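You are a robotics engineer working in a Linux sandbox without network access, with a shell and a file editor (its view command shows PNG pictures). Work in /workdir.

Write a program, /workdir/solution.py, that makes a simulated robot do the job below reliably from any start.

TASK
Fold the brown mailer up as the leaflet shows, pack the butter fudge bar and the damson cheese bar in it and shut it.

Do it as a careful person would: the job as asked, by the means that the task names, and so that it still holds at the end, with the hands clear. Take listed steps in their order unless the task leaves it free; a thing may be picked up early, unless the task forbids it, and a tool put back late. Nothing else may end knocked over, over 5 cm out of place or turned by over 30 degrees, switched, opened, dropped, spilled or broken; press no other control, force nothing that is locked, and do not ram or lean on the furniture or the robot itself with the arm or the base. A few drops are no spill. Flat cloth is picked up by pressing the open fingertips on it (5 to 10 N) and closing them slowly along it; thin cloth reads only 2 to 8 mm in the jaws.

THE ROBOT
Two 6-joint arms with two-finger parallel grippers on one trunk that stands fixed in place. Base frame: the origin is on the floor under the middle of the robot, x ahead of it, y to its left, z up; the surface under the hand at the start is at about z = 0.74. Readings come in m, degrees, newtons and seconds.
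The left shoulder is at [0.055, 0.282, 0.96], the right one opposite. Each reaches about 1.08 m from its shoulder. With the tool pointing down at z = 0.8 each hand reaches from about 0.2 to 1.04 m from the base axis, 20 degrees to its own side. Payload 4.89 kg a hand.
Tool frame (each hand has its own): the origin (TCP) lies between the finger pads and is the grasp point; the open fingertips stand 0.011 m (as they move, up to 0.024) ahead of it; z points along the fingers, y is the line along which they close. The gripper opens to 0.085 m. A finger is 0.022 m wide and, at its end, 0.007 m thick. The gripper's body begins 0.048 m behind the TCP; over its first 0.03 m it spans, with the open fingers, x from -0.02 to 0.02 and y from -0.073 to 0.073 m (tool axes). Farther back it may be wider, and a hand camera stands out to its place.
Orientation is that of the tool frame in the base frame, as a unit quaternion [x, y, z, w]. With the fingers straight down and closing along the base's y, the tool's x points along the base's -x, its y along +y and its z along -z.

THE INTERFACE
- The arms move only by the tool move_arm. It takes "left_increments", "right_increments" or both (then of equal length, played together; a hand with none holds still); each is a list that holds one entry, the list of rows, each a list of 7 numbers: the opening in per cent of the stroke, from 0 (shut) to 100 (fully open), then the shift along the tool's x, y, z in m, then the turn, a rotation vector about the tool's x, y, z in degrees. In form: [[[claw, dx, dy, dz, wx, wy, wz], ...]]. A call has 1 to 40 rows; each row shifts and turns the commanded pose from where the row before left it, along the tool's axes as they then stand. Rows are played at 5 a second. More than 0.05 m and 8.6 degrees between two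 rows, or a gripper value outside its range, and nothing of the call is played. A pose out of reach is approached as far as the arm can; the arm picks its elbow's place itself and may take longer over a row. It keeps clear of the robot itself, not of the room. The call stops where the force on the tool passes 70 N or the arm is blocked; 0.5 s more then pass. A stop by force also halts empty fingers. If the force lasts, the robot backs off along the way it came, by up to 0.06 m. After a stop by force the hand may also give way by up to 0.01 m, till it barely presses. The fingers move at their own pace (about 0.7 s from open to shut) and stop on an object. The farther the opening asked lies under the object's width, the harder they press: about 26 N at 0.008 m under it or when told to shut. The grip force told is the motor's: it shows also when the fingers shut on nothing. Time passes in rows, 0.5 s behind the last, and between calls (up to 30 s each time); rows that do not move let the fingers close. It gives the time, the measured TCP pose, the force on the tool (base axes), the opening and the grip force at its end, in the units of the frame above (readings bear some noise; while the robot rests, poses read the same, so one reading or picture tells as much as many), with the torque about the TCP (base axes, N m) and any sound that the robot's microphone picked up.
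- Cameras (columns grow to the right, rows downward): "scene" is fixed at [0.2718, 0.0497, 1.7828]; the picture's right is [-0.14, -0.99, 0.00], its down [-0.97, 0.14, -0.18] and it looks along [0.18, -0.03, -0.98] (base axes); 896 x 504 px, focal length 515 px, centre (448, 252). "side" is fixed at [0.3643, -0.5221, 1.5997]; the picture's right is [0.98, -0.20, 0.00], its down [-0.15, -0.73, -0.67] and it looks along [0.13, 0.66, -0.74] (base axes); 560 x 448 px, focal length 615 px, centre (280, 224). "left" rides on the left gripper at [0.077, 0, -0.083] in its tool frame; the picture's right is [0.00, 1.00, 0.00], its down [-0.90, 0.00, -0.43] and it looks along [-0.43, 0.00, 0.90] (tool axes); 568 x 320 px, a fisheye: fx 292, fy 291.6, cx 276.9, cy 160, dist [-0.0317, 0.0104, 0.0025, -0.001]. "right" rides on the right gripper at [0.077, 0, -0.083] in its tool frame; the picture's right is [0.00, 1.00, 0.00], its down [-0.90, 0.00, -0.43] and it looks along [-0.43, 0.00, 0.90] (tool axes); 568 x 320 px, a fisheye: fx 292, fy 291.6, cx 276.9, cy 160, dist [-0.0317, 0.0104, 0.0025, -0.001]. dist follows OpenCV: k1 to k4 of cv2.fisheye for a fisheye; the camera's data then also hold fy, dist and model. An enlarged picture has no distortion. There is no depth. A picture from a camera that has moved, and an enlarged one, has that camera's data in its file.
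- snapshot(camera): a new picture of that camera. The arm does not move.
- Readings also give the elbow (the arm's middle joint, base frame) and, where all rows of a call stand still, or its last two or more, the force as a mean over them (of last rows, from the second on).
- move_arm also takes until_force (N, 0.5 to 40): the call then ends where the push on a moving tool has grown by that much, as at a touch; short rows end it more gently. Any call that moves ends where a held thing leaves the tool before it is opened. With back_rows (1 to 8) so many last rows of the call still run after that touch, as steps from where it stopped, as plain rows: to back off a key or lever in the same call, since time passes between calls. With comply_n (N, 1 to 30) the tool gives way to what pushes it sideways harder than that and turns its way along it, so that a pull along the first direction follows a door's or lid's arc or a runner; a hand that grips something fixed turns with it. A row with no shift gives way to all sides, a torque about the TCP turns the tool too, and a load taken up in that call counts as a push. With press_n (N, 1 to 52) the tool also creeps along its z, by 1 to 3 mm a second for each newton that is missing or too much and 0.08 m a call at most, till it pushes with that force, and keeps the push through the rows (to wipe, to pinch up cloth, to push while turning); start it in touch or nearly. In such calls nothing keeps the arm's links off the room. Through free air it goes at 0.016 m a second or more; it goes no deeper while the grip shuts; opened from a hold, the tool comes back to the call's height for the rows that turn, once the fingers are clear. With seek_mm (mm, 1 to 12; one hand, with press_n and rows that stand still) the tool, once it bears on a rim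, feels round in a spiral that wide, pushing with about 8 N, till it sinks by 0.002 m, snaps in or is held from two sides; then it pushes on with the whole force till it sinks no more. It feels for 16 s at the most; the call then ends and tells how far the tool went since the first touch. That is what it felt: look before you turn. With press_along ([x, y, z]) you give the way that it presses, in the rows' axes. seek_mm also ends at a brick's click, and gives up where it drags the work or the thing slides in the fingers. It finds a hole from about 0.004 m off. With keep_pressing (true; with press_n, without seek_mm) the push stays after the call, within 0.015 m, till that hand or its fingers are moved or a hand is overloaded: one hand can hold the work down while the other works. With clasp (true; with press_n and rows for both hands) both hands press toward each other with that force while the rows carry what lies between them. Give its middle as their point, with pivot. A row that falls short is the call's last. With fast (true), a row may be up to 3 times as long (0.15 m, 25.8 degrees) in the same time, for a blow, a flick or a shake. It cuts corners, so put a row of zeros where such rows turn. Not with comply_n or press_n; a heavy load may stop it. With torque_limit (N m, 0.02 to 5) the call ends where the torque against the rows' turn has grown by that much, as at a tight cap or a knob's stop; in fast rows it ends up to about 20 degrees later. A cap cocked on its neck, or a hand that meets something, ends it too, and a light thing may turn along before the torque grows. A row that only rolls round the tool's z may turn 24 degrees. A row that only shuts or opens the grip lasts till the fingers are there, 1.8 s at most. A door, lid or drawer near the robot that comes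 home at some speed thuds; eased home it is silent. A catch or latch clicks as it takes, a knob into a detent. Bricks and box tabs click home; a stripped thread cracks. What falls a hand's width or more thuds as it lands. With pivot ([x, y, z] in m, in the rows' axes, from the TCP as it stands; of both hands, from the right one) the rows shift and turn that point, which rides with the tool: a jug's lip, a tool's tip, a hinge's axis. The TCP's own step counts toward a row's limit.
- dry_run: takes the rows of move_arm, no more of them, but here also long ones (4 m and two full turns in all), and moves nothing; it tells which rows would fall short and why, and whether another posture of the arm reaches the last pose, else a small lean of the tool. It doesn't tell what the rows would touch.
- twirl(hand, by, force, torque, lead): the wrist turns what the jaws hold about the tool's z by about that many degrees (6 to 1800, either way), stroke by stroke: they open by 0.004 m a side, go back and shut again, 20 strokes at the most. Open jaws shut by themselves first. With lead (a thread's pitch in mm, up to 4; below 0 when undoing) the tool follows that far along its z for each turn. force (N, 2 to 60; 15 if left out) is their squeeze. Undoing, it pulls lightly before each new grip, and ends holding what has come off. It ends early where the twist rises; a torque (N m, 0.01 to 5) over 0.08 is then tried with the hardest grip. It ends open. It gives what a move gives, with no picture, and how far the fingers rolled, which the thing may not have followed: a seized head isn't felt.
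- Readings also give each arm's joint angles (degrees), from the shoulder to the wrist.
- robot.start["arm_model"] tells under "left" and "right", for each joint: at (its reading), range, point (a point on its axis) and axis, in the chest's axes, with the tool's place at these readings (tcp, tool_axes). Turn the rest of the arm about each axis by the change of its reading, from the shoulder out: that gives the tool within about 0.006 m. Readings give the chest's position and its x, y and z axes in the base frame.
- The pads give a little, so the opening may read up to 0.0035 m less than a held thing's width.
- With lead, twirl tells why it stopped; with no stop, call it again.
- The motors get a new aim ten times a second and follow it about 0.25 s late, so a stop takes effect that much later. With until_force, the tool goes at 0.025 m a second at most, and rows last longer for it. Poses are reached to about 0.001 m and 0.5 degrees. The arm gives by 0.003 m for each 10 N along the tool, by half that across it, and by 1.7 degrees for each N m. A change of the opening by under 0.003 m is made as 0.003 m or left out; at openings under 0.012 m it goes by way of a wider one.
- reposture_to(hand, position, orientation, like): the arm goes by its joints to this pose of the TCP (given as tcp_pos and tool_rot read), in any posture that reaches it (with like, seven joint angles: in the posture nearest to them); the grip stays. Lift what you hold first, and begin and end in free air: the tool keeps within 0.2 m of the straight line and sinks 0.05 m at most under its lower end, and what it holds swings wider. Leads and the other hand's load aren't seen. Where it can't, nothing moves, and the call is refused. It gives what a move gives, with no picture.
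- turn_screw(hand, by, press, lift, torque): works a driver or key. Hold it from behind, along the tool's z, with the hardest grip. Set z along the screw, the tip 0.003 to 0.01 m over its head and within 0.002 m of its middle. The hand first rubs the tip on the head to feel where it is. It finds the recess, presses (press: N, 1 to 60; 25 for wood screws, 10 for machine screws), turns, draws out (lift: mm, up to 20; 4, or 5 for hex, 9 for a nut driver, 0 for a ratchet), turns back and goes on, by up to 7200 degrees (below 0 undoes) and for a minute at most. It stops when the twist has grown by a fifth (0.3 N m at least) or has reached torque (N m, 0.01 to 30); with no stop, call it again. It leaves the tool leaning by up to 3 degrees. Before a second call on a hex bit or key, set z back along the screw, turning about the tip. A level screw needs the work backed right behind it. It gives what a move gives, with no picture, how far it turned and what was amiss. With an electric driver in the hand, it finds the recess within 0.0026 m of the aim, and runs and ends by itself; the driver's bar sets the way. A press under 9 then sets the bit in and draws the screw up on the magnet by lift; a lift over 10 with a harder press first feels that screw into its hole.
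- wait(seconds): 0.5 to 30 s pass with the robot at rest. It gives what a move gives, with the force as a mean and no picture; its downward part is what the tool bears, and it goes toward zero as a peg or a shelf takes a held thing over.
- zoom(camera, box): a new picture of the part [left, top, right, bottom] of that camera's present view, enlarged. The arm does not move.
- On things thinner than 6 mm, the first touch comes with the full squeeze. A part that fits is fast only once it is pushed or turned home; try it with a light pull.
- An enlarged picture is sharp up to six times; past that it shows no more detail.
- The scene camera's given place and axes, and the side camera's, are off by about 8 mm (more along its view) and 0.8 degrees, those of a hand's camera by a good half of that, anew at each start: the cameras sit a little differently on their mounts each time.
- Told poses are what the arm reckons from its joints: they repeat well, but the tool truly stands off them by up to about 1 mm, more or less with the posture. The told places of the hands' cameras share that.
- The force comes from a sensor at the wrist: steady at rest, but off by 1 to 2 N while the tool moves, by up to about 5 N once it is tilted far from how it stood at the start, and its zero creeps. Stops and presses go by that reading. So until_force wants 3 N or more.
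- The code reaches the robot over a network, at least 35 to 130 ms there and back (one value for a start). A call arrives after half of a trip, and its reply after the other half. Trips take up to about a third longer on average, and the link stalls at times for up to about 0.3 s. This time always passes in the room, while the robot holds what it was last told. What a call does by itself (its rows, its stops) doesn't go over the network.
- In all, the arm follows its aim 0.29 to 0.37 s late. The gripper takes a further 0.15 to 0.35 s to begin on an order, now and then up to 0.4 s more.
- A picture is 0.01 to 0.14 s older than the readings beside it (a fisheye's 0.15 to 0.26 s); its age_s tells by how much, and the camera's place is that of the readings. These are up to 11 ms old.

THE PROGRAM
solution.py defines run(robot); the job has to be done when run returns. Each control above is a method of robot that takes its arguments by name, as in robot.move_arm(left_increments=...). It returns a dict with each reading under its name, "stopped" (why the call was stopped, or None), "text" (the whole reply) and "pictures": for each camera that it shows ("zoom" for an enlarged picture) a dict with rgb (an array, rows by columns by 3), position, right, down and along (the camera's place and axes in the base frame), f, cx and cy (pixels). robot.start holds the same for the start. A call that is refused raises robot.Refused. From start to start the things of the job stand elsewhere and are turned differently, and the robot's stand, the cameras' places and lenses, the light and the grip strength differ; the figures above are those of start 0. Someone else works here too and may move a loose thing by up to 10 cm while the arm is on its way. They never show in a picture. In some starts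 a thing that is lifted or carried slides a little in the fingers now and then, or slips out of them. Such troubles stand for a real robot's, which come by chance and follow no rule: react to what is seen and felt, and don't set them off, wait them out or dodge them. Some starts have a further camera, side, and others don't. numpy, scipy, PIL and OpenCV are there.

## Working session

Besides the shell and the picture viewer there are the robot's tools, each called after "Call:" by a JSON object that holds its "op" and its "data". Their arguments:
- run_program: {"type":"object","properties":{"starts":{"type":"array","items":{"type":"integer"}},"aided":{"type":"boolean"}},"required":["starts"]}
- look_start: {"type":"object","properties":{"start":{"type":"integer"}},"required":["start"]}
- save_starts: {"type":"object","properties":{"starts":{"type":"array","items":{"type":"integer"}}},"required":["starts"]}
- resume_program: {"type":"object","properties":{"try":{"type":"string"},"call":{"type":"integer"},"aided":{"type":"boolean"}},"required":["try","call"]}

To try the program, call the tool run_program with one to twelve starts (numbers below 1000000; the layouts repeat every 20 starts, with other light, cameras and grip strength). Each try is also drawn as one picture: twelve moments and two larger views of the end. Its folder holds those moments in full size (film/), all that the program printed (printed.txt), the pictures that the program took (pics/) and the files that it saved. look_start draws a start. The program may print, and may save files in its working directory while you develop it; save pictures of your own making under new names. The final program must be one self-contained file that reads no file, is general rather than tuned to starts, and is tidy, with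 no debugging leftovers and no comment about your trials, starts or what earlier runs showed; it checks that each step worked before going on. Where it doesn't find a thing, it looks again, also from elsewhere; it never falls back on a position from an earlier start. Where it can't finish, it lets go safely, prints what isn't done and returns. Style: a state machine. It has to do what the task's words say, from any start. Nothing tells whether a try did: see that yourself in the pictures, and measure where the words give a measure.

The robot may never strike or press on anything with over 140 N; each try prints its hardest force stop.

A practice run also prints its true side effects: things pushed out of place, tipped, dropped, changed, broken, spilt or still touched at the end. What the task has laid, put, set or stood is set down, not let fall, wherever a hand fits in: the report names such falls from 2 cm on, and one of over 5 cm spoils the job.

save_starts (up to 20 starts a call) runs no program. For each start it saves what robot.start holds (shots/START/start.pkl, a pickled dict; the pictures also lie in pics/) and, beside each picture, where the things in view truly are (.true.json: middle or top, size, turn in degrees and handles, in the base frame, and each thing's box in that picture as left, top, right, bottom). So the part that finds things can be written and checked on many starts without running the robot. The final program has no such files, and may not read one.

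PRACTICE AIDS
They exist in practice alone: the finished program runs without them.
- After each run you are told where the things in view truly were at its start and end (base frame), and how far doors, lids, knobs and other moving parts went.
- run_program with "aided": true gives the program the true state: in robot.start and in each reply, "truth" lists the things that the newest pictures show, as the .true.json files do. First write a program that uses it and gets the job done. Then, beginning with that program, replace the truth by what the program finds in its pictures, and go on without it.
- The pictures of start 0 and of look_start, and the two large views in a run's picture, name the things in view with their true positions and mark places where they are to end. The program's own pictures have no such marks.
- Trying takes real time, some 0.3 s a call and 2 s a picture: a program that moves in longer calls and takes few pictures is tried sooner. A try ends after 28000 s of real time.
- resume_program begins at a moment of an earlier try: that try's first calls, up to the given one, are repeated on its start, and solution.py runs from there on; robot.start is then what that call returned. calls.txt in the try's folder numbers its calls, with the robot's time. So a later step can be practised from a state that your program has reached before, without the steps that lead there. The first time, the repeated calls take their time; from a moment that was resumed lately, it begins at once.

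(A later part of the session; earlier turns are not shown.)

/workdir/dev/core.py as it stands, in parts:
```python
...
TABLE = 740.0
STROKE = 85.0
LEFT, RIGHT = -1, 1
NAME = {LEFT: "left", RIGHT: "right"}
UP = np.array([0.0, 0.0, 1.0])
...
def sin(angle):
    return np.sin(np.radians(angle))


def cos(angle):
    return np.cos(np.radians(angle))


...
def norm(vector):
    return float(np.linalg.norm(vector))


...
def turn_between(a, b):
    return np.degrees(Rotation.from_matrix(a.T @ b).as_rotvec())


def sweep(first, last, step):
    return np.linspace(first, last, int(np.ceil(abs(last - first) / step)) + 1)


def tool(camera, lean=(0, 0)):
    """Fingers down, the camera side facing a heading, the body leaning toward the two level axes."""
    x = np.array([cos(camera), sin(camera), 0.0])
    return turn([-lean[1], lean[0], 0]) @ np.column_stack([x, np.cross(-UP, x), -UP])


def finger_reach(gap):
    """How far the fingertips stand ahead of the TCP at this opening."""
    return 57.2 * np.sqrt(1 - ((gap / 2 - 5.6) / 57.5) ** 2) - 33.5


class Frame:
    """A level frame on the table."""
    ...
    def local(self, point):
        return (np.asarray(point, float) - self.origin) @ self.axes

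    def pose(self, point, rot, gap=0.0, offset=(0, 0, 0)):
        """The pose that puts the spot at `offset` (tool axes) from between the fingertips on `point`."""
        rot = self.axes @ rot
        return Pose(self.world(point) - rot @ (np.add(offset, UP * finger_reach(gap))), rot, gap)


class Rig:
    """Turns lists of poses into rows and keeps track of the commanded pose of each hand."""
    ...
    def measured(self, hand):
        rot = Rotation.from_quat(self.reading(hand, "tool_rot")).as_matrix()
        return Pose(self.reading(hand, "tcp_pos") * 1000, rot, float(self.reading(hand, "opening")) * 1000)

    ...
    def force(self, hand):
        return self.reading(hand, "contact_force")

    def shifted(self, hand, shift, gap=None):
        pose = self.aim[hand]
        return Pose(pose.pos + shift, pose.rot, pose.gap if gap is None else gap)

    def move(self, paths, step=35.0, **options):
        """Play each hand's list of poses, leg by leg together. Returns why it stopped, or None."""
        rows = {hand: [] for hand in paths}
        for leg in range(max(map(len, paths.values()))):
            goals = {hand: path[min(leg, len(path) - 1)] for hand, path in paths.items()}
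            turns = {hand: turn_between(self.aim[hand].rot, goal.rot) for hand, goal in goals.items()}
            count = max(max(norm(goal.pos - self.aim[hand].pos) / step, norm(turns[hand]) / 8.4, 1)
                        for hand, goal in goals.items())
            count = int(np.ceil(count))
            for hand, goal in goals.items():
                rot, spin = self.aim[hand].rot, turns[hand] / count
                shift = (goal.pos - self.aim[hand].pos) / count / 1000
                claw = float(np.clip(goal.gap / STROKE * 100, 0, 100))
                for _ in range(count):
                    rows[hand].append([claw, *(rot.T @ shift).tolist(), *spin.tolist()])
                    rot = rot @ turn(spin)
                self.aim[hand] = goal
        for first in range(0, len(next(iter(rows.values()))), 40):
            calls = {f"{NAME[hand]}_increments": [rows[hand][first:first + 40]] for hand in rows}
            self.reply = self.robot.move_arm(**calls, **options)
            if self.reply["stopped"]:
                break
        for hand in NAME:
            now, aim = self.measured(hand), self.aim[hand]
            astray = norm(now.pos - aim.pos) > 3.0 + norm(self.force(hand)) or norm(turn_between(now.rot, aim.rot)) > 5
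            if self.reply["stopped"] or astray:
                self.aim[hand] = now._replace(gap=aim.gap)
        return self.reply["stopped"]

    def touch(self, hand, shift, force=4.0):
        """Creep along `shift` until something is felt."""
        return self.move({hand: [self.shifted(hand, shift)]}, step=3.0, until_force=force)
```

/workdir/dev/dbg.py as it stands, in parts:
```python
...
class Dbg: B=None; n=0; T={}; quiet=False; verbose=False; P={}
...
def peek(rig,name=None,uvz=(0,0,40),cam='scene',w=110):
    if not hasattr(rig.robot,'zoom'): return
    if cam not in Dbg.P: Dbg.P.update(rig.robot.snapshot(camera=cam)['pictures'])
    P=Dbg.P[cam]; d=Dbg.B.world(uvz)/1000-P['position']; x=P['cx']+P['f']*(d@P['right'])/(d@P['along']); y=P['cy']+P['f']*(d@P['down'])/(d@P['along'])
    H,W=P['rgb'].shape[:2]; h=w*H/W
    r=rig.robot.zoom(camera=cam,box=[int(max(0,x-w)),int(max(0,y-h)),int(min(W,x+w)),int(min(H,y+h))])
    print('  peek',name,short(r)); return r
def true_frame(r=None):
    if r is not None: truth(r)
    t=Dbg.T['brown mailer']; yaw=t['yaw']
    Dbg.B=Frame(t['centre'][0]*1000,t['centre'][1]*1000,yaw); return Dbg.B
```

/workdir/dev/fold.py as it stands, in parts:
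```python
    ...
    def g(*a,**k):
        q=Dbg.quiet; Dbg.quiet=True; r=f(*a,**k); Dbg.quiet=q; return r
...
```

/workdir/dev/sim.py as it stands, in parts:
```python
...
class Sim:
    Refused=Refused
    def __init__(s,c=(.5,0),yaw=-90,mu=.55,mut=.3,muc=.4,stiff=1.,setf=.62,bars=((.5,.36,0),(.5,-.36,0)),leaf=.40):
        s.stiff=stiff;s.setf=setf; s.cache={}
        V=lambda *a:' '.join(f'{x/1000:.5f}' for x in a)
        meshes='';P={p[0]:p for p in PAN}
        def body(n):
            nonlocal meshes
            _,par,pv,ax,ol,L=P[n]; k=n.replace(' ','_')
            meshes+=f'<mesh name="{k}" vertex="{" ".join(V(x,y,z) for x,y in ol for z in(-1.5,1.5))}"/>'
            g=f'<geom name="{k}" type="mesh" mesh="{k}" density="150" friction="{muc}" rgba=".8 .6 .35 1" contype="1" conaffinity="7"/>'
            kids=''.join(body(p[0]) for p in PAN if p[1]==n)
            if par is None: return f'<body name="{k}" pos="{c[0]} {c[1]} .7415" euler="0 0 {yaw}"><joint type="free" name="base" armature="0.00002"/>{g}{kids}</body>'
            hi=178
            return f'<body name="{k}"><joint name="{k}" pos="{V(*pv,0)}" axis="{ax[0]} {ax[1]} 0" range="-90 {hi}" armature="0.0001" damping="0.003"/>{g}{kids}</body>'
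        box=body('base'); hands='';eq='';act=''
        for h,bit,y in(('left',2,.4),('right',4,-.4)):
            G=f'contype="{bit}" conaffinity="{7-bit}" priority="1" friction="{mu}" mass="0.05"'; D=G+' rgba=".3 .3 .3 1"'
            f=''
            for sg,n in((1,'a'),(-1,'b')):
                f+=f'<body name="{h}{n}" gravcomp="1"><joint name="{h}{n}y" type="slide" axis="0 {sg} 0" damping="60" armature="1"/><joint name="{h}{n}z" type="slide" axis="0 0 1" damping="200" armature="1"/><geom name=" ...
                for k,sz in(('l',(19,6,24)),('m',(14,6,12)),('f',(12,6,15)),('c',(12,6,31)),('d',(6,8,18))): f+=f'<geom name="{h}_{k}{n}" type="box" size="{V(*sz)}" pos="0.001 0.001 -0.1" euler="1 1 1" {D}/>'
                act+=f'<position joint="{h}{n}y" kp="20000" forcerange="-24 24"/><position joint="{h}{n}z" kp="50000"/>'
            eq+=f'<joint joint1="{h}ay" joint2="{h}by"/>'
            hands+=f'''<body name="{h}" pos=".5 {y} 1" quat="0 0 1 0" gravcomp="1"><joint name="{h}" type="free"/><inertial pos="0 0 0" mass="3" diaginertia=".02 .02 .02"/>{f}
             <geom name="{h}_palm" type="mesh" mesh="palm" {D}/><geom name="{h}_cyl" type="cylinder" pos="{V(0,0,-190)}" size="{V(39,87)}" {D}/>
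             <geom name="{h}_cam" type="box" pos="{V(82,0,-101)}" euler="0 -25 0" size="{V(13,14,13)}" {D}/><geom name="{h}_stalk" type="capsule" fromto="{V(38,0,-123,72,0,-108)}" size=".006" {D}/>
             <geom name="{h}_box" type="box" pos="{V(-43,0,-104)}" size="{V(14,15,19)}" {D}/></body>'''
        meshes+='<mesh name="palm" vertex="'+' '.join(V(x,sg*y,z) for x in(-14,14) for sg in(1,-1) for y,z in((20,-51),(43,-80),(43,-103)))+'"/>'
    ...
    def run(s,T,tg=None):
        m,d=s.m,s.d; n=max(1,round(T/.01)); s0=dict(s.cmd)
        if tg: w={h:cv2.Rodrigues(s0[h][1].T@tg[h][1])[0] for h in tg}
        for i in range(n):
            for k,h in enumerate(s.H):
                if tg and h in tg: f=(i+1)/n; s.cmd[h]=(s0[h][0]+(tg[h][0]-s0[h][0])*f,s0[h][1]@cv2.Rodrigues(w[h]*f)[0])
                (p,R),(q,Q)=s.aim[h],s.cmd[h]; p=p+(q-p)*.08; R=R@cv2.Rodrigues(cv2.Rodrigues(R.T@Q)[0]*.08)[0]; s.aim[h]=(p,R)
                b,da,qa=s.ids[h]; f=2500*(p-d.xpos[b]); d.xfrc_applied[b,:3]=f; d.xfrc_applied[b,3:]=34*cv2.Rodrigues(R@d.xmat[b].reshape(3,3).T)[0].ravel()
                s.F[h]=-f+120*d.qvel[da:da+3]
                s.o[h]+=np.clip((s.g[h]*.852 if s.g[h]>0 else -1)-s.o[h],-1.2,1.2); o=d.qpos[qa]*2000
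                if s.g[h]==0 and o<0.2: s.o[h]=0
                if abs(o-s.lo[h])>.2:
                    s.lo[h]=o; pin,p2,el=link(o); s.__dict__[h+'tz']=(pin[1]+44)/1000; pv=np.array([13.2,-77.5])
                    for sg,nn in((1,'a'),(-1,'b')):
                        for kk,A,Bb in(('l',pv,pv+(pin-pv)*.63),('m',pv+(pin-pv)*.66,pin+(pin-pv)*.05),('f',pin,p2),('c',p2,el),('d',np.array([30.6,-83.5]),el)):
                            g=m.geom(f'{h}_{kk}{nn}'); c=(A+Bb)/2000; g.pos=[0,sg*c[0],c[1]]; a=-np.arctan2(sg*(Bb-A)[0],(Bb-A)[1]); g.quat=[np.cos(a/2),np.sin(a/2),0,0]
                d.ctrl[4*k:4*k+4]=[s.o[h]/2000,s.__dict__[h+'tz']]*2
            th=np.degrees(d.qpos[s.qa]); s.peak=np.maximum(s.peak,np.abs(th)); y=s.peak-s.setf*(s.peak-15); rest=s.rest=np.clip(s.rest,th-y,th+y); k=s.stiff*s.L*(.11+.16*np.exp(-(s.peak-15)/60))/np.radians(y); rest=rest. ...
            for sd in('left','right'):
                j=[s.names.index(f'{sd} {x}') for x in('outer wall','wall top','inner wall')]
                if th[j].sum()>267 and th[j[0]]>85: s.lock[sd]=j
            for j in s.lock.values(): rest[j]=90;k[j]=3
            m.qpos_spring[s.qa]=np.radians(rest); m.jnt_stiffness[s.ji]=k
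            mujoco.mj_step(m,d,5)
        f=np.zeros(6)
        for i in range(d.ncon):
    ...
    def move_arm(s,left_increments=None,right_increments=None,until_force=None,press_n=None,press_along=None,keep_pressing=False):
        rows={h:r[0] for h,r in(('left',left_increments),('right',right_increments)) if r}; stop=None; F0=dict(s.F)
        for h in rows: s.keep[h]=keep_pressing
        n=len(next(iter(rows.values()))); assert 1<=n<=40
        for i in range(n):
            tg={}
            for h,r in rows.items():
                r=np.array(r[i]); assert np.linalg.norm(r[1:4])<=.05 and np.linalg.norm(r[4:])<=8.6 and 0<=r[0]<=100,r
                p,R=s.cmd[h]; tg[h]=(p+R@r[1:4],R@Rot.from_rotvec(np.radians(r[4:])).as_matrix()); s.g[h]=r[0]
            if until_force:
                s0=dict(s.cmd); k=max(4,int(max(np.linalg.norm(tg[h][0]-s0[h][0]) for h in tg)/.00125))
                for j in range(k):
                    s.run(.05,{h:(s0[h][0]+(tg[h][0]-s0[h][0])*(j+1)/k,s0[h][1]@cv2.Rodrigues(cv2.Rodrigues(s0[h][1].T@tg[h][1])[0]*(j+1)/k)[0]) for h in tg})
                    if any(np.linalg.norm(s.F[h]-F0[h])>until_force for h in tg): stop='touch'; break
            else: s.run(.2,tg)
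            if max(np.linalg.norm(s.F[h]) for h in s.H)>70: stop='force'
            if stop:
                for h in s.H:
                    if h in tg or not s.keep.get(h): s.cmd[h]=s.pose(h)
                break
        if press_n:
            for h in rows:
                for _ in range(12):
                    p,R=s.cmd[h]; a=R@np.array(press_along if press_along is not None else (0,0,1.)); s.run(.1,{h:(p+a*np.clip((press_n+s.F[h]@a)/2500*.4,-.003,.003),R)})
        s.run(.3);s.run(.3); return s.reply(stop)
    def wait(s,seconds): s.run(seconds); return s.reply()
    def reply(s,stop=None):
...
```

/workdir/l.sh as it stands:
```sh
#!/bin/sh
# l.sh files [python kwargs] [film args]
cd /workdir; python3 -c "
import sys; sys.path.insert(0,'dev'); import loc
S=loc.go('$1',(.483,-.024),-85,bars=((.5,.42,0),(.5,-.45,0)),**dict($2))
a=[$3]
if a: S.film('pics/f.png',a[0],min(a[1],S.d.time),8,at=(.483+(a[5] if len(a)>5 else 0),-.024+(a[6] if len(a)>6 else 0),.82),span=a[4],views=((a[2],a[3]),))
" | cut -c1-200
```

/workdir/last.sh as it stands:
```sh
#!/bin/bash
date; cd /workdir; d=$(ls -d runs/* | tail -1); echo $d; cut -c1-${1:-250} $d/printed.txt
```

```bash
cd /workdir && ./last.sh
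```

```text
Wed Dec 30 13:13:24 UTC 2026
runs/018_start11
3s l(-29,70,110) o85 r(26,-110,105) o60 |  @0,0,1 y0 
19s [lF48] r(25,-60,63) e-0,-2,2 F1.6,-8.1,5.9 o62 | FW61 @1,-0,1 y0 
20s [lF49] r(25,-105,30) o60 | FW27 @1,-0,1 y0 
24s [lF50] r(25,-26,50) | FW16 @1,-0,1 y0 
26s [lF50] r(25,-12,31) | FW16 @1,-0,1 y0 
27s [lF49] r(25,-12,31) | FW16 @1,-0,1 y0 
30s [lF49] r(41,-115,99) | FW16 @1,-0,1 y0 
36s r(20,280,96) e0,-0,2 o61 | FW16 @0,1,2 y0 
52s [lF41] r(25,240,56) o61 | TF8 @0,1,2 y0 
53s [lF41] r(25,281,27) o61 | TF8 @0,1,2 y0 
57s [lF41] r(26,258,35) F-0.9,5.5,1.0 o3 | TF63 @0,0,2 y0 
66s [lF40] r(23,246,96) e2,0,0 F2.9,2.4,-0.2 o3 | BW13 FW17 L10 TF40 @-0,-1,3 y0 t1 
68s [lF40] r(22,187,176) e2,1,1 F1.9,4.4,1.5 o3 | BW41 FW17 L12 TF19 @-0,-1,3 y0 t1 
71s [lF40] r(22,59,222) e2,-0,3 F5.9,1.9,7.4 o3 | BW82 FW17 L11 TF-2 @-0,-1,3 y0 t1 
74s [lF39] r(23,-45,190) e3,-1,3 F8.2,-5.0,10.3 o3 | BW117 FW17 L12 TF-39 @-0,-1,3 y0 t1 
77s [lF40] r(20,104,258) e-0,-2,-0 o45 | BW52 FW17 TF3 @-0,-1,2 y0 
81s [lF43] r(20,51,207) F-0.8,1.3,2.2 | BW73 FW17 L6 TF74 @-0,-1,1 y0 
84s [lF43] r(20,19,49) F-1.4,-1.4,2.4 | BW8 FW17 L119 TF116 @-0,-1,1 y0 
86s [lF42] r(20,12,33) e0,-3,3 F0.8,-8.7,10.2 | FW17 L132 TF112 @-0,-1,1 y0 
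87s [lF42] r(20,12,32) e0,-3,4 F2.1,-11.9,13.9 | FW17 L133 TF111 @-0,-1,1 y0 
92s [lF40] r(220,99,259) e0,-1,-1 | BW22 FW17 L74 TF62 @-1,-1,2 y0 
  peek walls BW22 FW17 L74 TF62 @-1,-1,2 y0
97s l(-150,-10,151) r(200,-81,158) e0,-1,-2 | L74 TF62 @0,0,2 y0 
106s [lF44] r(95,-108,19) e-0,-2,1 F0.7,-1.2,0.5 | BW21 FW13 L73 @0,0,1 y0 
111s [lF43] r(51,-35,19) | BW21 FW16 L73 @0,0,1 y0 
116s [lF43] r(151,-22,123) F0.6,-1.1,-1.1 | BW21 FW16 L73 @0,1,1 y0 
118s [lF42] r(95,106,17) F2.0,-3.4,-1.8 | BW12 FW17 L72 @-2,5,1 y3 
124s [lF43] r(50,35,18) F1.4,-0.5,-1.6 | BW14 FW17 L72 @-2,5,1 y3 
127s [lF41] r(185,3,100) F2.5,-2.9,-2.8 | BW14 FW17 L72 @-2,5,1 y3 
  peek ears BW14 FW17 L72 @-2,5,1 y3
132s l(-200,-80,159) r(149,-10,149) F0.6,-1.2,-1.4 | FW17 TF62 @-2,5,1 y3 
141s l(-95,-106,18) [rF42] | BW14 FW14 @-2,5,1 y3 
147s l(-51,-34,18) [rF42] | BW14 FW16 @-2,5,1 y3 
151s l(-151,-23,123) F1.5,0.6,-0.6 [rF41] | BW14 FW16 L72 @-2,5,1 y3 
153s l(-95,106,18) F0.8,1.0,0.2 [rF41] | BW11 FW16 L70 @-2,5,1 y3 
159s l(-51,36,18) F-2.1,0.7,-0.5 [rF42] | BW14 FW16 L70 @-2,5,1 y3 
162s l(-185,3,100) [rF41] | BW14 FW16 L70 @-2,5,1 y3 
  peek ears BW14 FW16 L70 @-2,5,1 y3
164s l(-209,0,115) o60 [rF41] | BW14 FW16 L70 @-2,5,1 y3 
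172s l(-172,1,61) e-2,1,1 F-4.3,3.5,3.3 o61 [rF41] | BW14 FW16 LIW42 LWT15 @-2,5,1 y3 
173s l(-214,-0,29) o60 [rF42] | BW14 FW16 LIW16 @-2,5,1 y3 
182s l(-181,-0,41) e3,-0,-1 F12.4,1.3,-0.2 o4 [rF42] | BW14 FW16 LIW36 LOW12 LWT11 @-2,5,1 y3 
183s l(-175,-1,63) e5,-1,-3 F16.0,3.1,-9.5 o4 [rF43] | BW14 FW17 LIW27 LOW25 LWT7 @-2,5,4 y4 t1 
185s l(-145,-0,97) e1,-0,-3 F5.5,3.7,-9.8 o4 [rF44] | BW14 FW17 LIW21 LOW51 LWT5 ROW3 @-3,5,6 y4 t3 
187s l(-83,1,112) e-2,1,-4 F-3.4,8.6,-8.9 o5 [rF44] | BW14 FW17 LIW10 LOW92 RBE2 ROW3 TF62 @-3,3,6 y5 t3 
   TEXT left joints allow a turn about the tool's z of: [200.0, -140.0] / stops so far: 1, the hardest at 135 N / stopped in row 8 (right hand): the force on the tool passed its limit at 135 N (the readings are from after the stop); the commanded pos
189s l(-134,-0,105) o50 [rF4] STOP stopped in row 8 (right hand): the force on the tool passed its limit at 135 N (the readings are from after the stop); the commanded pose is now the m | BW15 FW17 LIW20 LOW52 LWT4 @-2,4,1 y5 
  peek wall BW15 FW17 LIW20 LOW52 LWT4 @-2,4,1 y5
192s l(-106,-6,111) o62 [rF3] | BW15 FW17 LIW23 LOW94 LWT6 @-2,4,1 y5 
194s l(-75,-6,70) o62 [rF3] | BW15 FW17 LIW23 LOW125 LWT6 @-2,4,1 y5 
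196s l(-81,-6,26) F-1.7,0.2,4.2 o30 [rF3] | BW13 FW14 LIW18 LOW135 LWT3 @-2,4,1 y5 
197s l(-86,-6,23) F-2.2,-0.6,1.1 o22 [rF3] | BW14 FW16 LIW18 LOW134 LWT3 @-2,4,1 y5 
199s l(-88,-6,24) F-1.7,0.0,0.1 o17 [rF2] | BW14 FW16 LIW18 LOW133 LWT3 @0,5,1 y5 
200s l(-89,-6,24) F-0.3,0.4,1.3 o14 [rF3] | BW14 FW16 LIW18 LOW132 LWT3 @0,5,1 y5 
201s l(-91,-6,24) [rF2] | BW14 FW16 LIW18 LOW118 LWT3 @0,5,1 y5 
  peek pinch BW14 FW16 LIW18 LOW118 LWT3 @0,5,1 y5
204s l(-90,-6,109) o30 [rF3] | BW14 FW16 LIW18 LOW97 LWT3 TF62 @1,5,1 y5 
  peek rolled BW14 FW16 LIW18 LOW97 LWT3 TF62 @1,5,1 y5
  peek rolled BW14 FW16 LIW18 LOW97 LWT3 TF62 @1,5,1 y5
```

View /workdir/runs/018_start11/film.png

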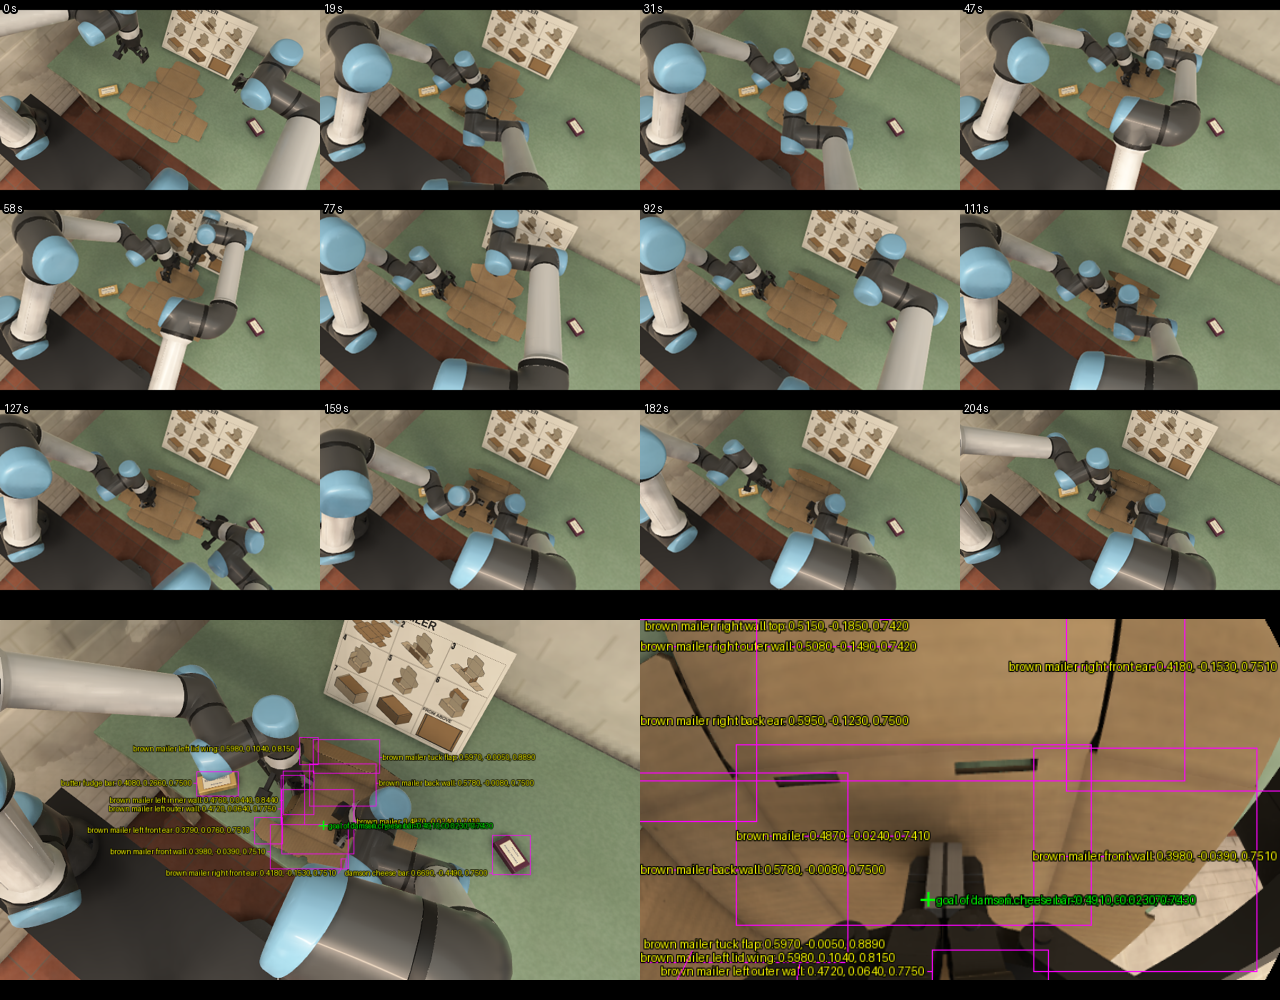

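```bash
cd /workdir; ls runs/018_start11 runs/018_start11/film runs/018_start11/pics; head -30 runs/018_start11/calls.txt; tail -22 runs/018_start11/calls.txt
```

```text
runs/018_start11:
calls.txt
film
film.png
pics
printed.txt
solution.py

runs/018_start11/film:
00_0s.png
01_19s.png
02_31s.png
03_47s.png
04_58s.png
05_77s.png
06_92s.png
07_111s.png
08_127s.png
09_159s.png
10_182s.png
11_204s.png

runs/018_start11/pics:
000_left.json
000_left.png
000_right.json
000_right.png
000_scene.json
000_scene.png
000_side.json
000_side.png
057_zoom.json
057_zoom.png
073_zoom.json
073_zoom.png
088_zoom.json
088_zoom.png
102_zoom.json
102_zoom.png
111_zoom.json
111_zoom.png
114_zoom.json
114_zoom.png
115_zoom.json
115_zoom.png
1 3.1 s move_arm
2 4.6 s move_arm
3 6.4 s move_arm
4 8.7 s move_arm
5 11.1 s move_arm
6 12.5 s move_arm
7 14.2 s move_arm
8 15.5 s move_arm
9 18.8 s move_arm
10 20.1 s move_arm
11 23.8 s move_arm
12 25.9 s move_arm
13 27.1 s move_arm
14 30.0 s move_arm
15 31.1 s move_arm
16 36.3 s move_arm
17 38.0 s move_arm
18 39.8 s move_arm
19 42.1 s move_arm
20 44.2 s move_arm
21 45.7 s move_arm
22 47.4 s move_arm
23 48.7 s move_arm
24 51.5 s move_arm
25 52.8 s move_arm
26 56.7 s move_arm
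27 58.0 s move_arm
28 60.5 s move_arm
29 62.2 s move_arm
30 64.5 s move_arm
67 165.3 s move_arm
68 166.8 s move_arm
69 168.5 s move_arm
70 171.6 s move_arm
71 172.9 s move_arm
72 181.8 s move_arm
73 183.3 s move_arm
74 185.0 s move_arm
75 187.1 s move_arm
76 189.2 s move_arm
77 189.3 s zoom
78 192.2 s move_arm
79 194.3 s move_arm
80 196.2 s move_arm
81 197.4 s move_arm
82 198.7 s move_arm
83 200.0 s move_arm
84 201.3 s move_arm
85 201.4 s zoom
86 204.0 s move_arm
87 204.1 s zoom
88 204.2 s zoom
```

```bash
cd /workdir
python3 - <<'E'
s=open('dev/sim.py').read()
s=s.replace('density="150"','density="220"')
s=s.replace("s.stiff=stiff;s.setf=setf; s.cache={}","s.stiff=stiff;s.setf=setf; s.cache={}; s.glag=glag; s.gq=[]; s.creep={}; s.mup=mup")
s=s.replace("leaf=.40):","leaf=.40,glag=.5,mup=1.0):")
s=s.replace('{G.replace(str(mu),"1.0")}','{G.replace(f"""friction="{mu}" """,f"""friction="{mup}" """)}') if False else s
s=s.replace('''G.replace(str(mu),"1.0")''','''G.replace(str(mu),str(mup))''')
# gripper lag, arm lag, creep
s=s.replace("""        for i in range(n):
            for k,h in enumerate(s.H):
                if tg and h in tg: f=(i+1)/n; s.cmd[h]=(s0[h][0]+(tg[h][0]-s0[h][0])*f,s0[h][1]@cv2.Rodrigues(w[h]*f)[0])
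""","""        off={h:np.zeros(3) for h in s.H}
        for i in range(n):
            while s.gq and s.gq[0][0]<=d.time: _,h,g=s.gq.pop(0); s.g[h]=g
            for k,h in enumerate(s.H):
                if h in s.creep: a,want=s.creep[h]; off[h]+=a*np.clip((want+s.F[h]@a)*.001,-.02,.02)*.01; s.cmd[h]=(s0[h][0]+off[h],s.cmd[h][1])
                if tg and h in tg: f=(i+1)/n; s.cmd[h]=(s0[h][0]+off[h]+(tg[h][0]-s0[h][0])*f,s0[h][1]@cv2.Rodrigues(w[h]*f)[0])
""")
s=s.replace("y=s.peak-s.setf*(s.peak-15); rest=s.rest=np.clip(s.rest,th-y,th+y);","y=s.peak-s.setf*(s.peak-15); rest=s.rest=np.clip(s.rest,np.minimum(th-15,s.setf*(th-15)),np.maximum(th+15,s.setf*(th+15)));")
s=s.replace("s.g[h]=r[0]\n","s.gq.append((s.d.time+s.glag-.2,h,r[0]))\n")
s=s.replace("for h in rows: s.keep[h]=keep_pressing\n","""for h in rows:
            s.keep[h]=keep_pressing; s.creep.pop(h,None)
            if press_n: s.creep[h]=(s.cmd[h][1]@np.array(press_along if press_along is not None else (0,0,1.)),press_n)
""")
a=s.index("        if press_n:\n            for h in rows:"); b=s.index("        s.run(.3);s.run(.3)")
s=s[:a]+s[b:]
s=s.replace("s.run(.3);s.run(.3); return s.reply(stop)","s.run(.3);s.run(.3); s.creep={h:c for h,c in s.creep.items() if s.keep.get(h)}; s.run(.1); return s.reply(stop)")
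s=s.replace("setf=.62","setf=.61")
open('dev/sim.py','w').write(s)
E
grep -n "creep\|gq" dev/sim.py | cut -c1-170; sed -n 1,200p runs/018_start11/printed.txt | wc -l
```

```text
54:        s.stiff=stiff;s.setf=setf; s.cache={}; s.glag=glag; s.gq=[]; s.creep={}; s.mup=mup
105:            while s.gq and s.gq[0][0]<=d.time: _,h,g=s.gq.pop(0); s.g[h]=g
107:                if h in s.creep: a,want=s.creep[h]; off[h]+=a*np.clip((want+s.F[h]@a)*.001,-.02,.02)*.01; s.cmd[h]=(s0[h][0]+off[h],s.cmd[h][1])
152:            s.keep[h]=keep_pressing; s.creep.pop(h,None)
153:            if press_n: s.creep[h]=(s.cmd[h][1]@np.array(press_along if press_along is not None else (0,0,1.)),press_n)
159:                p,R=s.cmd[h]; tg[h]=(p+R@r[1:4],R@Rot.from_rotvec(np.radians(r[4:])).as_matrix()); s.gq.append((s.d.time+s.glag-.2,h,r[0]))
171:        s.run(.3);s.run(.3); s.creep={h:c for h,c in s.creep.items() if s.keep.get(h)}; s.run(.1); return s.reply(stop)
59
```

View /workdir/start0/pics/000_scene.png

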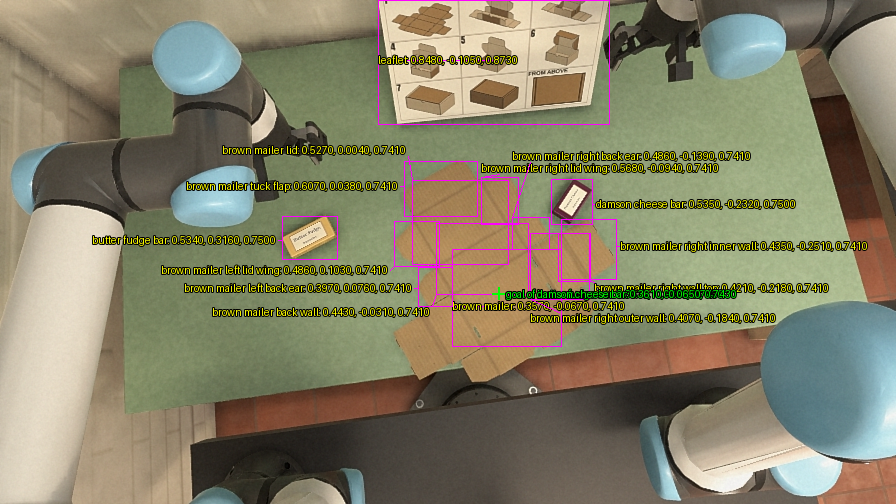

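```bash
cd /workdir && cp dev/fold.py dev/fold_old.py && python3 - <<'E'
s=open('dev/core.py').read()
a=s.index("        for hand in NAME:\n            now, aim"); b=s.index("    def touch")
s=s[:a]+'''        for hand in NAME:
            now, aim, load = self.measured(hand), self.aim[hand], self.force(hand)
            if self.reply["stopped"] or norm(turn_between(now.rot, aim.rot)) > 5:
                aim = now._replace(gap=aim.gap)
            loaded = now.pos - load / STIFFNESS
            if norm(loaded - aim.pos) > 3.0 + 0.15 * norm(load) or hand in paths and "press_n" in options:
                aim = aim._replace(pos=loaded)
            self.aim[hand] = aim
        return self.reply["stopped"]

    def press(self, hand, path, direction, force, **options):
        """Play the path while the hand pushes along `direction` with this force."""
        along = (self.aim[hand].rot.T @ direction).tolist()
        return self.move({hand: path}, press_n=float(force), press_along=along, **options)

'''+s[b:]
s=s.replace("STROKE = 85.0\n","STROKE = 85.0\nSTIFFNESS = 2.5\n")
open('dev/core.py','w').write(s)
E
cat > dev/fold.py <<'E'

FRONT, BACK = -1, 1
FINGER = np.array([(x * a, y * b, z) for x, y, z in ((11, 6.5, 0), (7.5, 13, -6)) for a in (1, -1) for b in (1, -1)])
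PRY_GAP = 40.0
def quiet(f):
    def g(*a,**k):
        q=Dbg.quiet; Dbg.quiet=True; r=f(*a,**k); Dbg.quiet=q; return r
    return g
def outward(side, lean=0, lean_v=0): return tool(90-90*side,(side*lean,lean_v))
def against(box, point, normal, rot):
    normal=np.asarray(normal,float)
    return box.pose(np.add(point,normal*np.max(-FINGER@rot.T@normal)),rot)
@quiet
def hold(rig, hand, box, spot, rot, gap, force=42, above=90):
    rig.move({hand:[box.pose((*spot,above),rot,gap),box.pose((*spot,18),rot,gap)]})
    rig.touch(hand,-UP*22,5)
    rig.press(hand,[rig.aim[hand]]*8,-UP,force,keep_pressing=True)
@quiet
def let_go(rig,hand,up=55):
    rig.move({hand:[rig.shifted(hand,UP*18),rig.shifted(hand,UP*up)]})
class Flap:
    """A panel that turns about a level hinge; `out` points from the hinge to its flat free end."""
    def __init__(s,box,out,hinge,along):
        s.box=box; s.out=np.array([*out,0.]); s.hinge=hinge; s.along=np.array([along*abs(out[1]),along*abs(out[0]),0.])
        s.camera=0 if out[1] else -90; s.floor=0.
    def point(s,r,a): return s.along+s.out*(s.hinge+r*cos(a))+UP*(s.floor+1.5+r*sin(a))
    def normal(s,a): return s.out*sin(a)-UP*cos(a)
    def rot(s,lean): return tool(s.camera,s.out[:2]*lean)
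    def pad(s,r,a,lean=7,gap=PRY_GAP,dz=0):
        rot=s.rot(lean); return s.box.pose(s.point(r,a)+1.5*s.normal(a)+UP*dz,rot,gap,(0,np.sign(rot[:,1]@s.out)*gap/2,0))
    def where(s,pose,gap=PRY_GAP):
        y=pose.rot[:,1]*np.sign(pose.rot[:,1]@s.box.axes@s.out); p=s.box.local(pose.pos+y*gap/2+pose.rot[:,2]*finger_reach(gap))
        return p@s.out,p[2]
    def face(s,r,a,lean=0): return against(s.box,s.point(r,a)+1.5*s.normal(a),s.normal(a),s.rot(lean))
def pry(rig,hand,f,length,push=10,top=28):
    inward=-f.box.axes@f.out
    q=Dbg.quiet; Dbg.quiet=True
    rig.move({hand:[f.pad(length+8,0,dz=30),f.pad(length+8,0,dz=7)]})
    zero=-rig.force(hand)@inward
    rig.touch(hand,-UP*13,3)
    f.floor=f.where(rig.measured(hand))[1]+.3
    Dbg.quiet=q
    rig.press(hand,[rig.shifted(hand,inward*6+UP*.3)]*8,inward,push+zero)
    f.hinge=f.where(rig.measured(hand))[0]-length
    r=f.where(rig.aim[hand])[0]-f.hinge
    print('   edge',round(f.hinge+length,1),'floor',round(f.floor,1),'zero',round(zero,1))
    rig.press(hand,[f.pad(r,a) for a in sweep(0,top,4)[1:]],inward,push+zero)
def overbend(rig,hand,f,peak,arm=47):
    at=lambda a:f.face(arm/-cos(a),a)
    rig.move({hand:[at(a) for a in sweep(137,peak,4)]+[at(peak)]*2})
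    miss=rig.measured(hand).pos[2]-at(peak).pos[2]
    rig.move({hand:[rig.shifted(hand,-UP*np.clip(miss,0,8))]*3})
def front_up(rig,B):
    f=Flap(B,(0,-1),59,30); H=outward(LEFT,20)
    rig.move({LEFT:[B.pose((-30,70,110),H,85)],RIGHT:[f.pad(80,0,dz=100)]})
    hold(rig,LEFT,B,(-30,70),H,85,48)
    pry(rig,RIGHT,f,67)
    rig.move({RIGHT:[f.pad(np.interp(a,[68,95],[63.5,52]),a) for a in sweep(34,100,6)]})
    rig.move({RIGHT:[f.pad(r,a) for r,a in((54,80),(60,60),(74,42),(90,36),(110,50))]})
def pinched(f,t,depth,a,b,gap=0):
    """Tool on the end flap, which stands at b, while the panels before it stand at a."""
    p=f.point(t.hinge-f.hinge,a)+depth*(f.out*cos(b)+UP*sin(b))
    return f.box.pose(p,f.rot(90-b),gap)
def back_up(rig,B):
    f=Flap(B,(0,1),59,25); t=Flap(B,(0,1),241,25); H=outward(LEFT,20); b=68; d=38
    let_go(rig,LEFT,50)
    rig.move({RIGHT:[B.pose((170,-60,120),f.rot(0),40),B.pose((170,200,120),f.rot(0),40),f.pad(251,0,dz=90)]})
    hold(rig,LEFT,B,(-30,180),H,85,above=45)
    pry(rig,RIGHT,t,62); f.floor=t.floor; f.hinge=t.hinge-182
    rig.move({RIGHT:[t.pad(np.interp(a,[55,b],[58.5,56]),a,np.interp(a,[45,b],[7,90-b])) for a in sweep(34,b,5)]+[t.pad(r,b,90-b) for r in(48,d+2)]})
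    rig.move({RIGHT:[t.pad(d+1,b,90-b,20)]*4+[pinched(f,t,d,0,b)]*6})
    let_go(rig,LEFT,70); H=outward(LEFT,25)
    hold(rig,LEFT,B,(-190,0),H,85,above=70)
    for a0,a1 in((0,20),(20,50),(50,90),(90,132)):
        rig.move({RIGHT:[pinched(f,t,d,a,np.interp(a,[30,90],[b,90])) for a in sweep(a0,a1,4)[1:]]})
    rig.move({RIGHT:[pinched(f,t,d,a,90) for a in sweep(132,70,6)]+[pinched(f,t,d,70,90,40)]*5+[pinched(f,t,d+45,70,90,40)]})
    return f
def back_over(rig,B,f,peak):
    rig.move({RIGHT:[f.pad(290,58,15,0),f.pad(285,42,25,0),f.face(226,38,25)]})
    rig.move({RIGHT:[f.face(222,a,np.interp(a,[60,100],[25,12])) for a in sweep(44,100,6)]})
    rig.move({RIGHT:[f.face(r,a,12) for r,a in zip(np.linspace(215,140,8),np.linspace(105,133,8))]+[f.face(r,a,l) for r,a,l in((110,135,10),(85,135,5),(62,135,0))]})
    overbend(rig,RIGHT,f,peak)
    rig.move({RIGHT:[f.face(r,a,l) for r,a,l in((60,135,0),(90,130,10),(140,122,15),(190,108,15),(220,95,15),(225,80,15),(245,68,15))]+[B.pose((60,150,290),f.rot(0)),B.pose((230,100,280),f.rot(0))]})
def front_over(rig,B,peak):
    f=Flap(B,(0,-1),59,25)
    rig.move({RIGHT:[B.pose((230,-140,200),f.rot(0)),B.pose((25,-150,110),f.rot(0)),B.pose((25,-150,16),f.rot(10))]})
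    rig.move({RIGHT:[B.pose(f.point(66,a)+f.out*13-UP*18,f.rot(np.interp(a,[30,90],[10,0]))) for a in sweep(30,90,10)]+[f.face(np.interp(a,[90,135],[48,58]),a) for a in sweep(98,130,8)]})
    overbend(rig,RIGHT,f,peak)
    rig.move({RIGHT:[f.face(55,a) for a in sweep(140,60,10)]+[B.pose((40,-115,100),f.rot(0))]})
    let_go(rig,LEFT,100)
def ear(rig,B,side,end,peak):
    def at(a,r=44):
        lean=(side*np.interp(a,[60,150],[45,0]) if end==BACK else side*np.interp(a,[60,130],[20,0]), -np.interp(a,[30,120],[0,24]) if end==BACK else 0)
        d=np.array([side*cos(a),-end*sin(a),0]); n=np.array([side*sin(a),end*cos(a),0])
        return against(B,np.array([side*90,end*59,18])+d*r+n*1.5,n,tool(-90,lean))
    a0=-62
    up=lambda p,d:p._replace(pos=p.pos-p.rot[:,2]*d)
    rig.move({side:[up(at(a0),110),at(a0)]})
    rig.move({side:[at(a) for a in sweep(a0,peak,10)]+[at(peak)]*2})
    rig.move({side:[at(a) for a in sweep(peak,70,12)]+[up(at(70),110)]})
def ears(rig,B,side,peak):
    H=outward(-side,20)
    rig.move({side:[B.pose((side*200,-80,160),tool(-90))],-side:[B.pose((-side*150,-10,150),H)]})
    hold(rig,-side,B,(-side*45,-5),H,0)
    ear(rig,B,side,FRONT,peak); ear(rig,B,side,BACK,peak)
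    peek(rig,'ears')
def wall(rig,B,side):
    f=Flap(B,(side,0),93.2,0); t=Flap(B,(side,0),165,0)
    rig.move({side:[f.pad(146,0,dz=110)]})
    pry(rig,side,t,67.5,9,32); f.floor=t.floor; f.hinge=t.hinge-71.8
    at=lambda a:f.pad(np.interp(a,[18,50,104],[130.5,124,116]),a,np.interp(a,[45,100],[7,22]))
    for a0,a1 in((16,40),(40,70),(70,104)): rig.move({side:[at(a) for a in sweep(a0,a1,4)[1:]]})
    rig.move({side:[at(a) for a in sweep(104,56,8)]+[f.pad(130,42),f.pad(155,32),f.pad(175,40)]})
def roll(rig,B,side):
    D=tool(-90)
    def b(u,z,gap): return B.pose((side*u,-6,z),D,gap,(0,side*gap/2,0))
    rig.move({side:[b(255,125,62),b(250,50,62)]+[b(106+114*cos(a),114*sin(a),62) for a in sweep(26,106,8)]})
    rig.move({side:[b(90-46*cos(a),70+46*sin(a),62) for a in sweep(60,0,10)]})
    rig.move({side:[b(u,z,g) for u,z,g in((44,60,60),(46,50,54),(50,42,46),(55,35,41),(61,29,35),(67,25,29))]})
    for u,g in((74,22),(79,17),(82,14),(84,0)):
        rig.move({side:[b(min(u,84) if g else 90,24,g)]*3})
    peek(rig,'pinch')
    rig.move({side:[B.pose((side*90,-6,24),D,30)]*5+[B.pose((side*90,-6,110),D,30)]})
E
cat > dev/e6.py <<'E'

def run(robot):
    rig=Rig(robot); B=Dbg.B=Frame(483,-24,-85); Dbg.P=robot.start['pictures']
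    front_up(rig,B); f=back_up(rig,B); back_over(rig,B,f,159); front_over(rig,B,159)
    B=true_frame(peek(rig,'walls') or rig.reply)
    ears(rig,B,RIGHT,165); let_go(rig,LEFT,110)
    ears(rig,B,LEFT,165)
    wall(rig,B,LEFT)
    peek(rig,'wall',(-90,0,40),'side')
    roll(rig,B,LEFT)
    peek(rig,'rolled',(-60,0,40),'side')
    peek(rig,'rolled',(-60,0,40))
E
./l.sh fold.py,e6.py stiff=1.3
```

```text
3s l(-30,70,110) o85 r(30,-119,102) o40 |  @-0,-0,1 y0 
14s [lF48] r(30,-106,3) e0,-4,-0 F0.2,-9.9,-0.1 o41 |  @0,0,1 y0 
   edge 125.6 floor 1.1 zero -0.0
16s [lF48] r(30,-99,33) e0,-4,-0 F0.5,-9.8,-0.6 o41 | FW26 @0,0,1 y0 
19s [lF48] r(30,-32,70) e0,-0,13 F0.3,-0.4,32.7 o40 | FW96 @0,0,1 y0 
21s [lF48] r(30,-111,88) o40 | FW49 @0,0,1 y0 
26s r(25,290,93) o40 | FW49 @0,0,1 y0 
37s [lF42] r(25,283,3) e0,4,-0 F0.4,9.8,-0.1 o41 | FW49 @-0,0,2 y0 
   edge 302.9 floor 1.1 zero 0.0
39s [lF42] r(25,276,31) e0,4,-0 F0.8,9.7,-0.2 o41 | FW49 TF26 @-1,-0,2 y-0 
42s [lF42] r(25,249,62) e0,10,16 F0.7,24.3,40.0 o41 | FW49 TF62 @-1,-1,2 y-0 
45s [lF42] r(26,266,55) e1,10,18 F2.0,26.3,43.9 | FW49 TF61 @-3,-2,1 y-1 right_padb|tuck_flap=29
54s [lF42] r(25,244,100) | FW49 TF29 @-17,-16,2 y-4 
56s [lF42] r(25,186,179) | FW49 TF29 @-17,-16,2 y-4 
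59s [lF42] r(25,59,223) | FW49 TF29 @-17,-16,2 y-4 
62s [lF42] r(25,-63,176) | FW49 TF29 @-17,-15,2 y-4 
67s [lF42] r(25,121,257) o40 | FW49 TF29 @-17,-15,2 y-4 
69s [lF42] r(25,247,129) | FW49 TF29 @-17,-15,2 y-4 !limit right j2=4
72s [lF42] r(25,32,223) | FW49 TF29 @-17,-15,2 y-4 
75s [lF42] r(25,20,51) | FW49 TF29 @-17,-15,2 y-4 
77s [lF42] r(25,13,24) | FW49 TF29 @-17,-15,2 y-4 
78s [lF42] r(25,13,24) | FW49 TF29 @-17,-15,1 y-4 
84s [lF42] r(230,100,280) | FW49 TF29 @-17,-14,2 y-3 
88s [lF42] r(25,-150,16) | FW49 TF29 @-17,-14,2 y-3 
91s [lF42] r(25,-28,52) e0,0,2 F0.1,0.2,4.1 | FW133 TF29 @-17,-11,1 y-3 front_wall|right_backb=5
93s [lF42] r(25,-13,23) | FW67 TF29 @-17,-11,2 y-3 
95s [lF42] r(25,-13,23) | FW67 TF29 @-17,-11,2 y-3 
98s [lF42] r(40,-115,100) | FW65 TF29 @-17,-11,2 y-3 front_wall|right_backa=1
102s l(-150,-10,150) r(200,-80,160) | FW65 TF29 @-0,0,1 y0 
111s [lF42] r(95,-106,18) | FW65 TF29 @-0,-0,1 y-0 
116s [lF42] r(51,-34,18) | FW59 RFE157 TF29 @-0,0,1 y0 right_front_ear|right_ma=0 right_fa|right_front_ear=2 right_backa|right_front_ear=2
120s [lF42] r(151,-22,123) | FW65 RFE87 TF29 @-0,0,1 y0 right_backa|right_front_ear=1 right_ca|right_front_ear=0
122s [lF42] r(96,106,18) | FW65 RFE87 TF29 @-0,0,1 y0 
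128s [lF42] r(51,35,18) | FW65 RFE87 TF29 @-0,0,1 y0 
131s [lF42] r(185,3,100) | FW65 RFE87 TF29 @-0,0,1 y0 
136s l(-200,-80,160) r(150,-10,150) | FW65 RFE87 TF29 @-0,0,1 y0 
144s l(-95,-106,18) [rF42] | FW65 RFE87 TF29 @-0,0,1 y0 
150s l(-51,-34,18) [rF42] | FW60 LFE157 RFE87 TF29 @-0,0,1 y-0 left_front_ear|left_mb=0 left_backb|left_front_ear=2 left_fb|left_front_ear=2
153s l(-151,-22,123) [rF42] | FW65 LFE87 RFE87 TF29 @-0,0,1 y-0 left_backb|left_front_ear=1 left_cb|left_front_ear=0
155s l(-96,106,18) [rF42] | FW65 LFE87 RFE87 TF29 @-0,0,1 y-0 
161s l(-51,35,18) [rF42] | FW65 LFE87 RFE87 TF29 @0,0,1 y0 
165s l(-185,3,100) [rF42] | FW65 LFE87 RFE87 TF29 @0,0,1 y0 
166s l(-219,0,112) o40 [rF42] | FW65 LFE87 RFE87 TF29 @0,0,1 y0 
172s l(-212,-0,3) e-4,-0,-0 F-8.9,-0.1,-0.1 o41 [rF42] | FW65 LFE87 RFE87 TF29 @0,0,1 y0 
   edge 231.5 floor 1.1 zero 0.0
174s l(-205,-0,38) e-4,-0,1 F-9.9,-0.3,2.0 o41 [rF42] | FW65 LFE87 LIW10 LOW4 LWT11 RFE87 TF29 @0,0,1 y0 
176s l(-170,-0,85) o40 [rF42] | FW65 LFE87 LWT10 RFE87 TF29 @1,0,1 y0 
178s l(-116,-0,121) o40 [rF42] | FW65 LFE87 LWT10 RFE87 TF29 @0,0,1 y0 
181s l(-47,-0,123) o40 [rF42] | FW65 LFE87 LWT10 RFE87 TF29 @0,0,1 y0 
183s l(-207,-0,116) o40 [rF42] | FW65 LFE87 LWT10 RFE87 TF29 @0,0,1 y0 
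188s l(-106,-6,110) o62 [rF42] | FW65 LFE87 LWT10 RFE87 TF29 @0,0,1 y0 
190s l(-75,-6,70) o62 [rF42] | FW65 LFE87 LWT10 RFE87 TF29 @0,0,1 y0 
192s l(-82,-6,25) o29 [rF42] | FW65 LFE87 LWT10 RFE87 TF29 @0,0,1 y0 
193s l(-85,-6,24) o22 [rF42] | FW65 LFE87 LWT10 RFE87 TF29 @0,0,1 y0 
194s l(-88,-6,24) o17 [rF42] | FW65 LFE87 LWT10 RFE87 TF29 @0,0,1 y0 
195s l(-89,-6,24) o14 [rF42] | FW65 LFE87 LWT10 RFE87 TF29 @0,0,1 y0 
197s l(-90,-6,24) o3 [rF42] | FW65 LFE90 LWT10 RFE87 TF29 @0,0,1 y0 
199s l(-90,-6,110) o30 [rF42] | FW65 LFE87 LWT10 RFE87 TF29 @0,0,1 y0 
```

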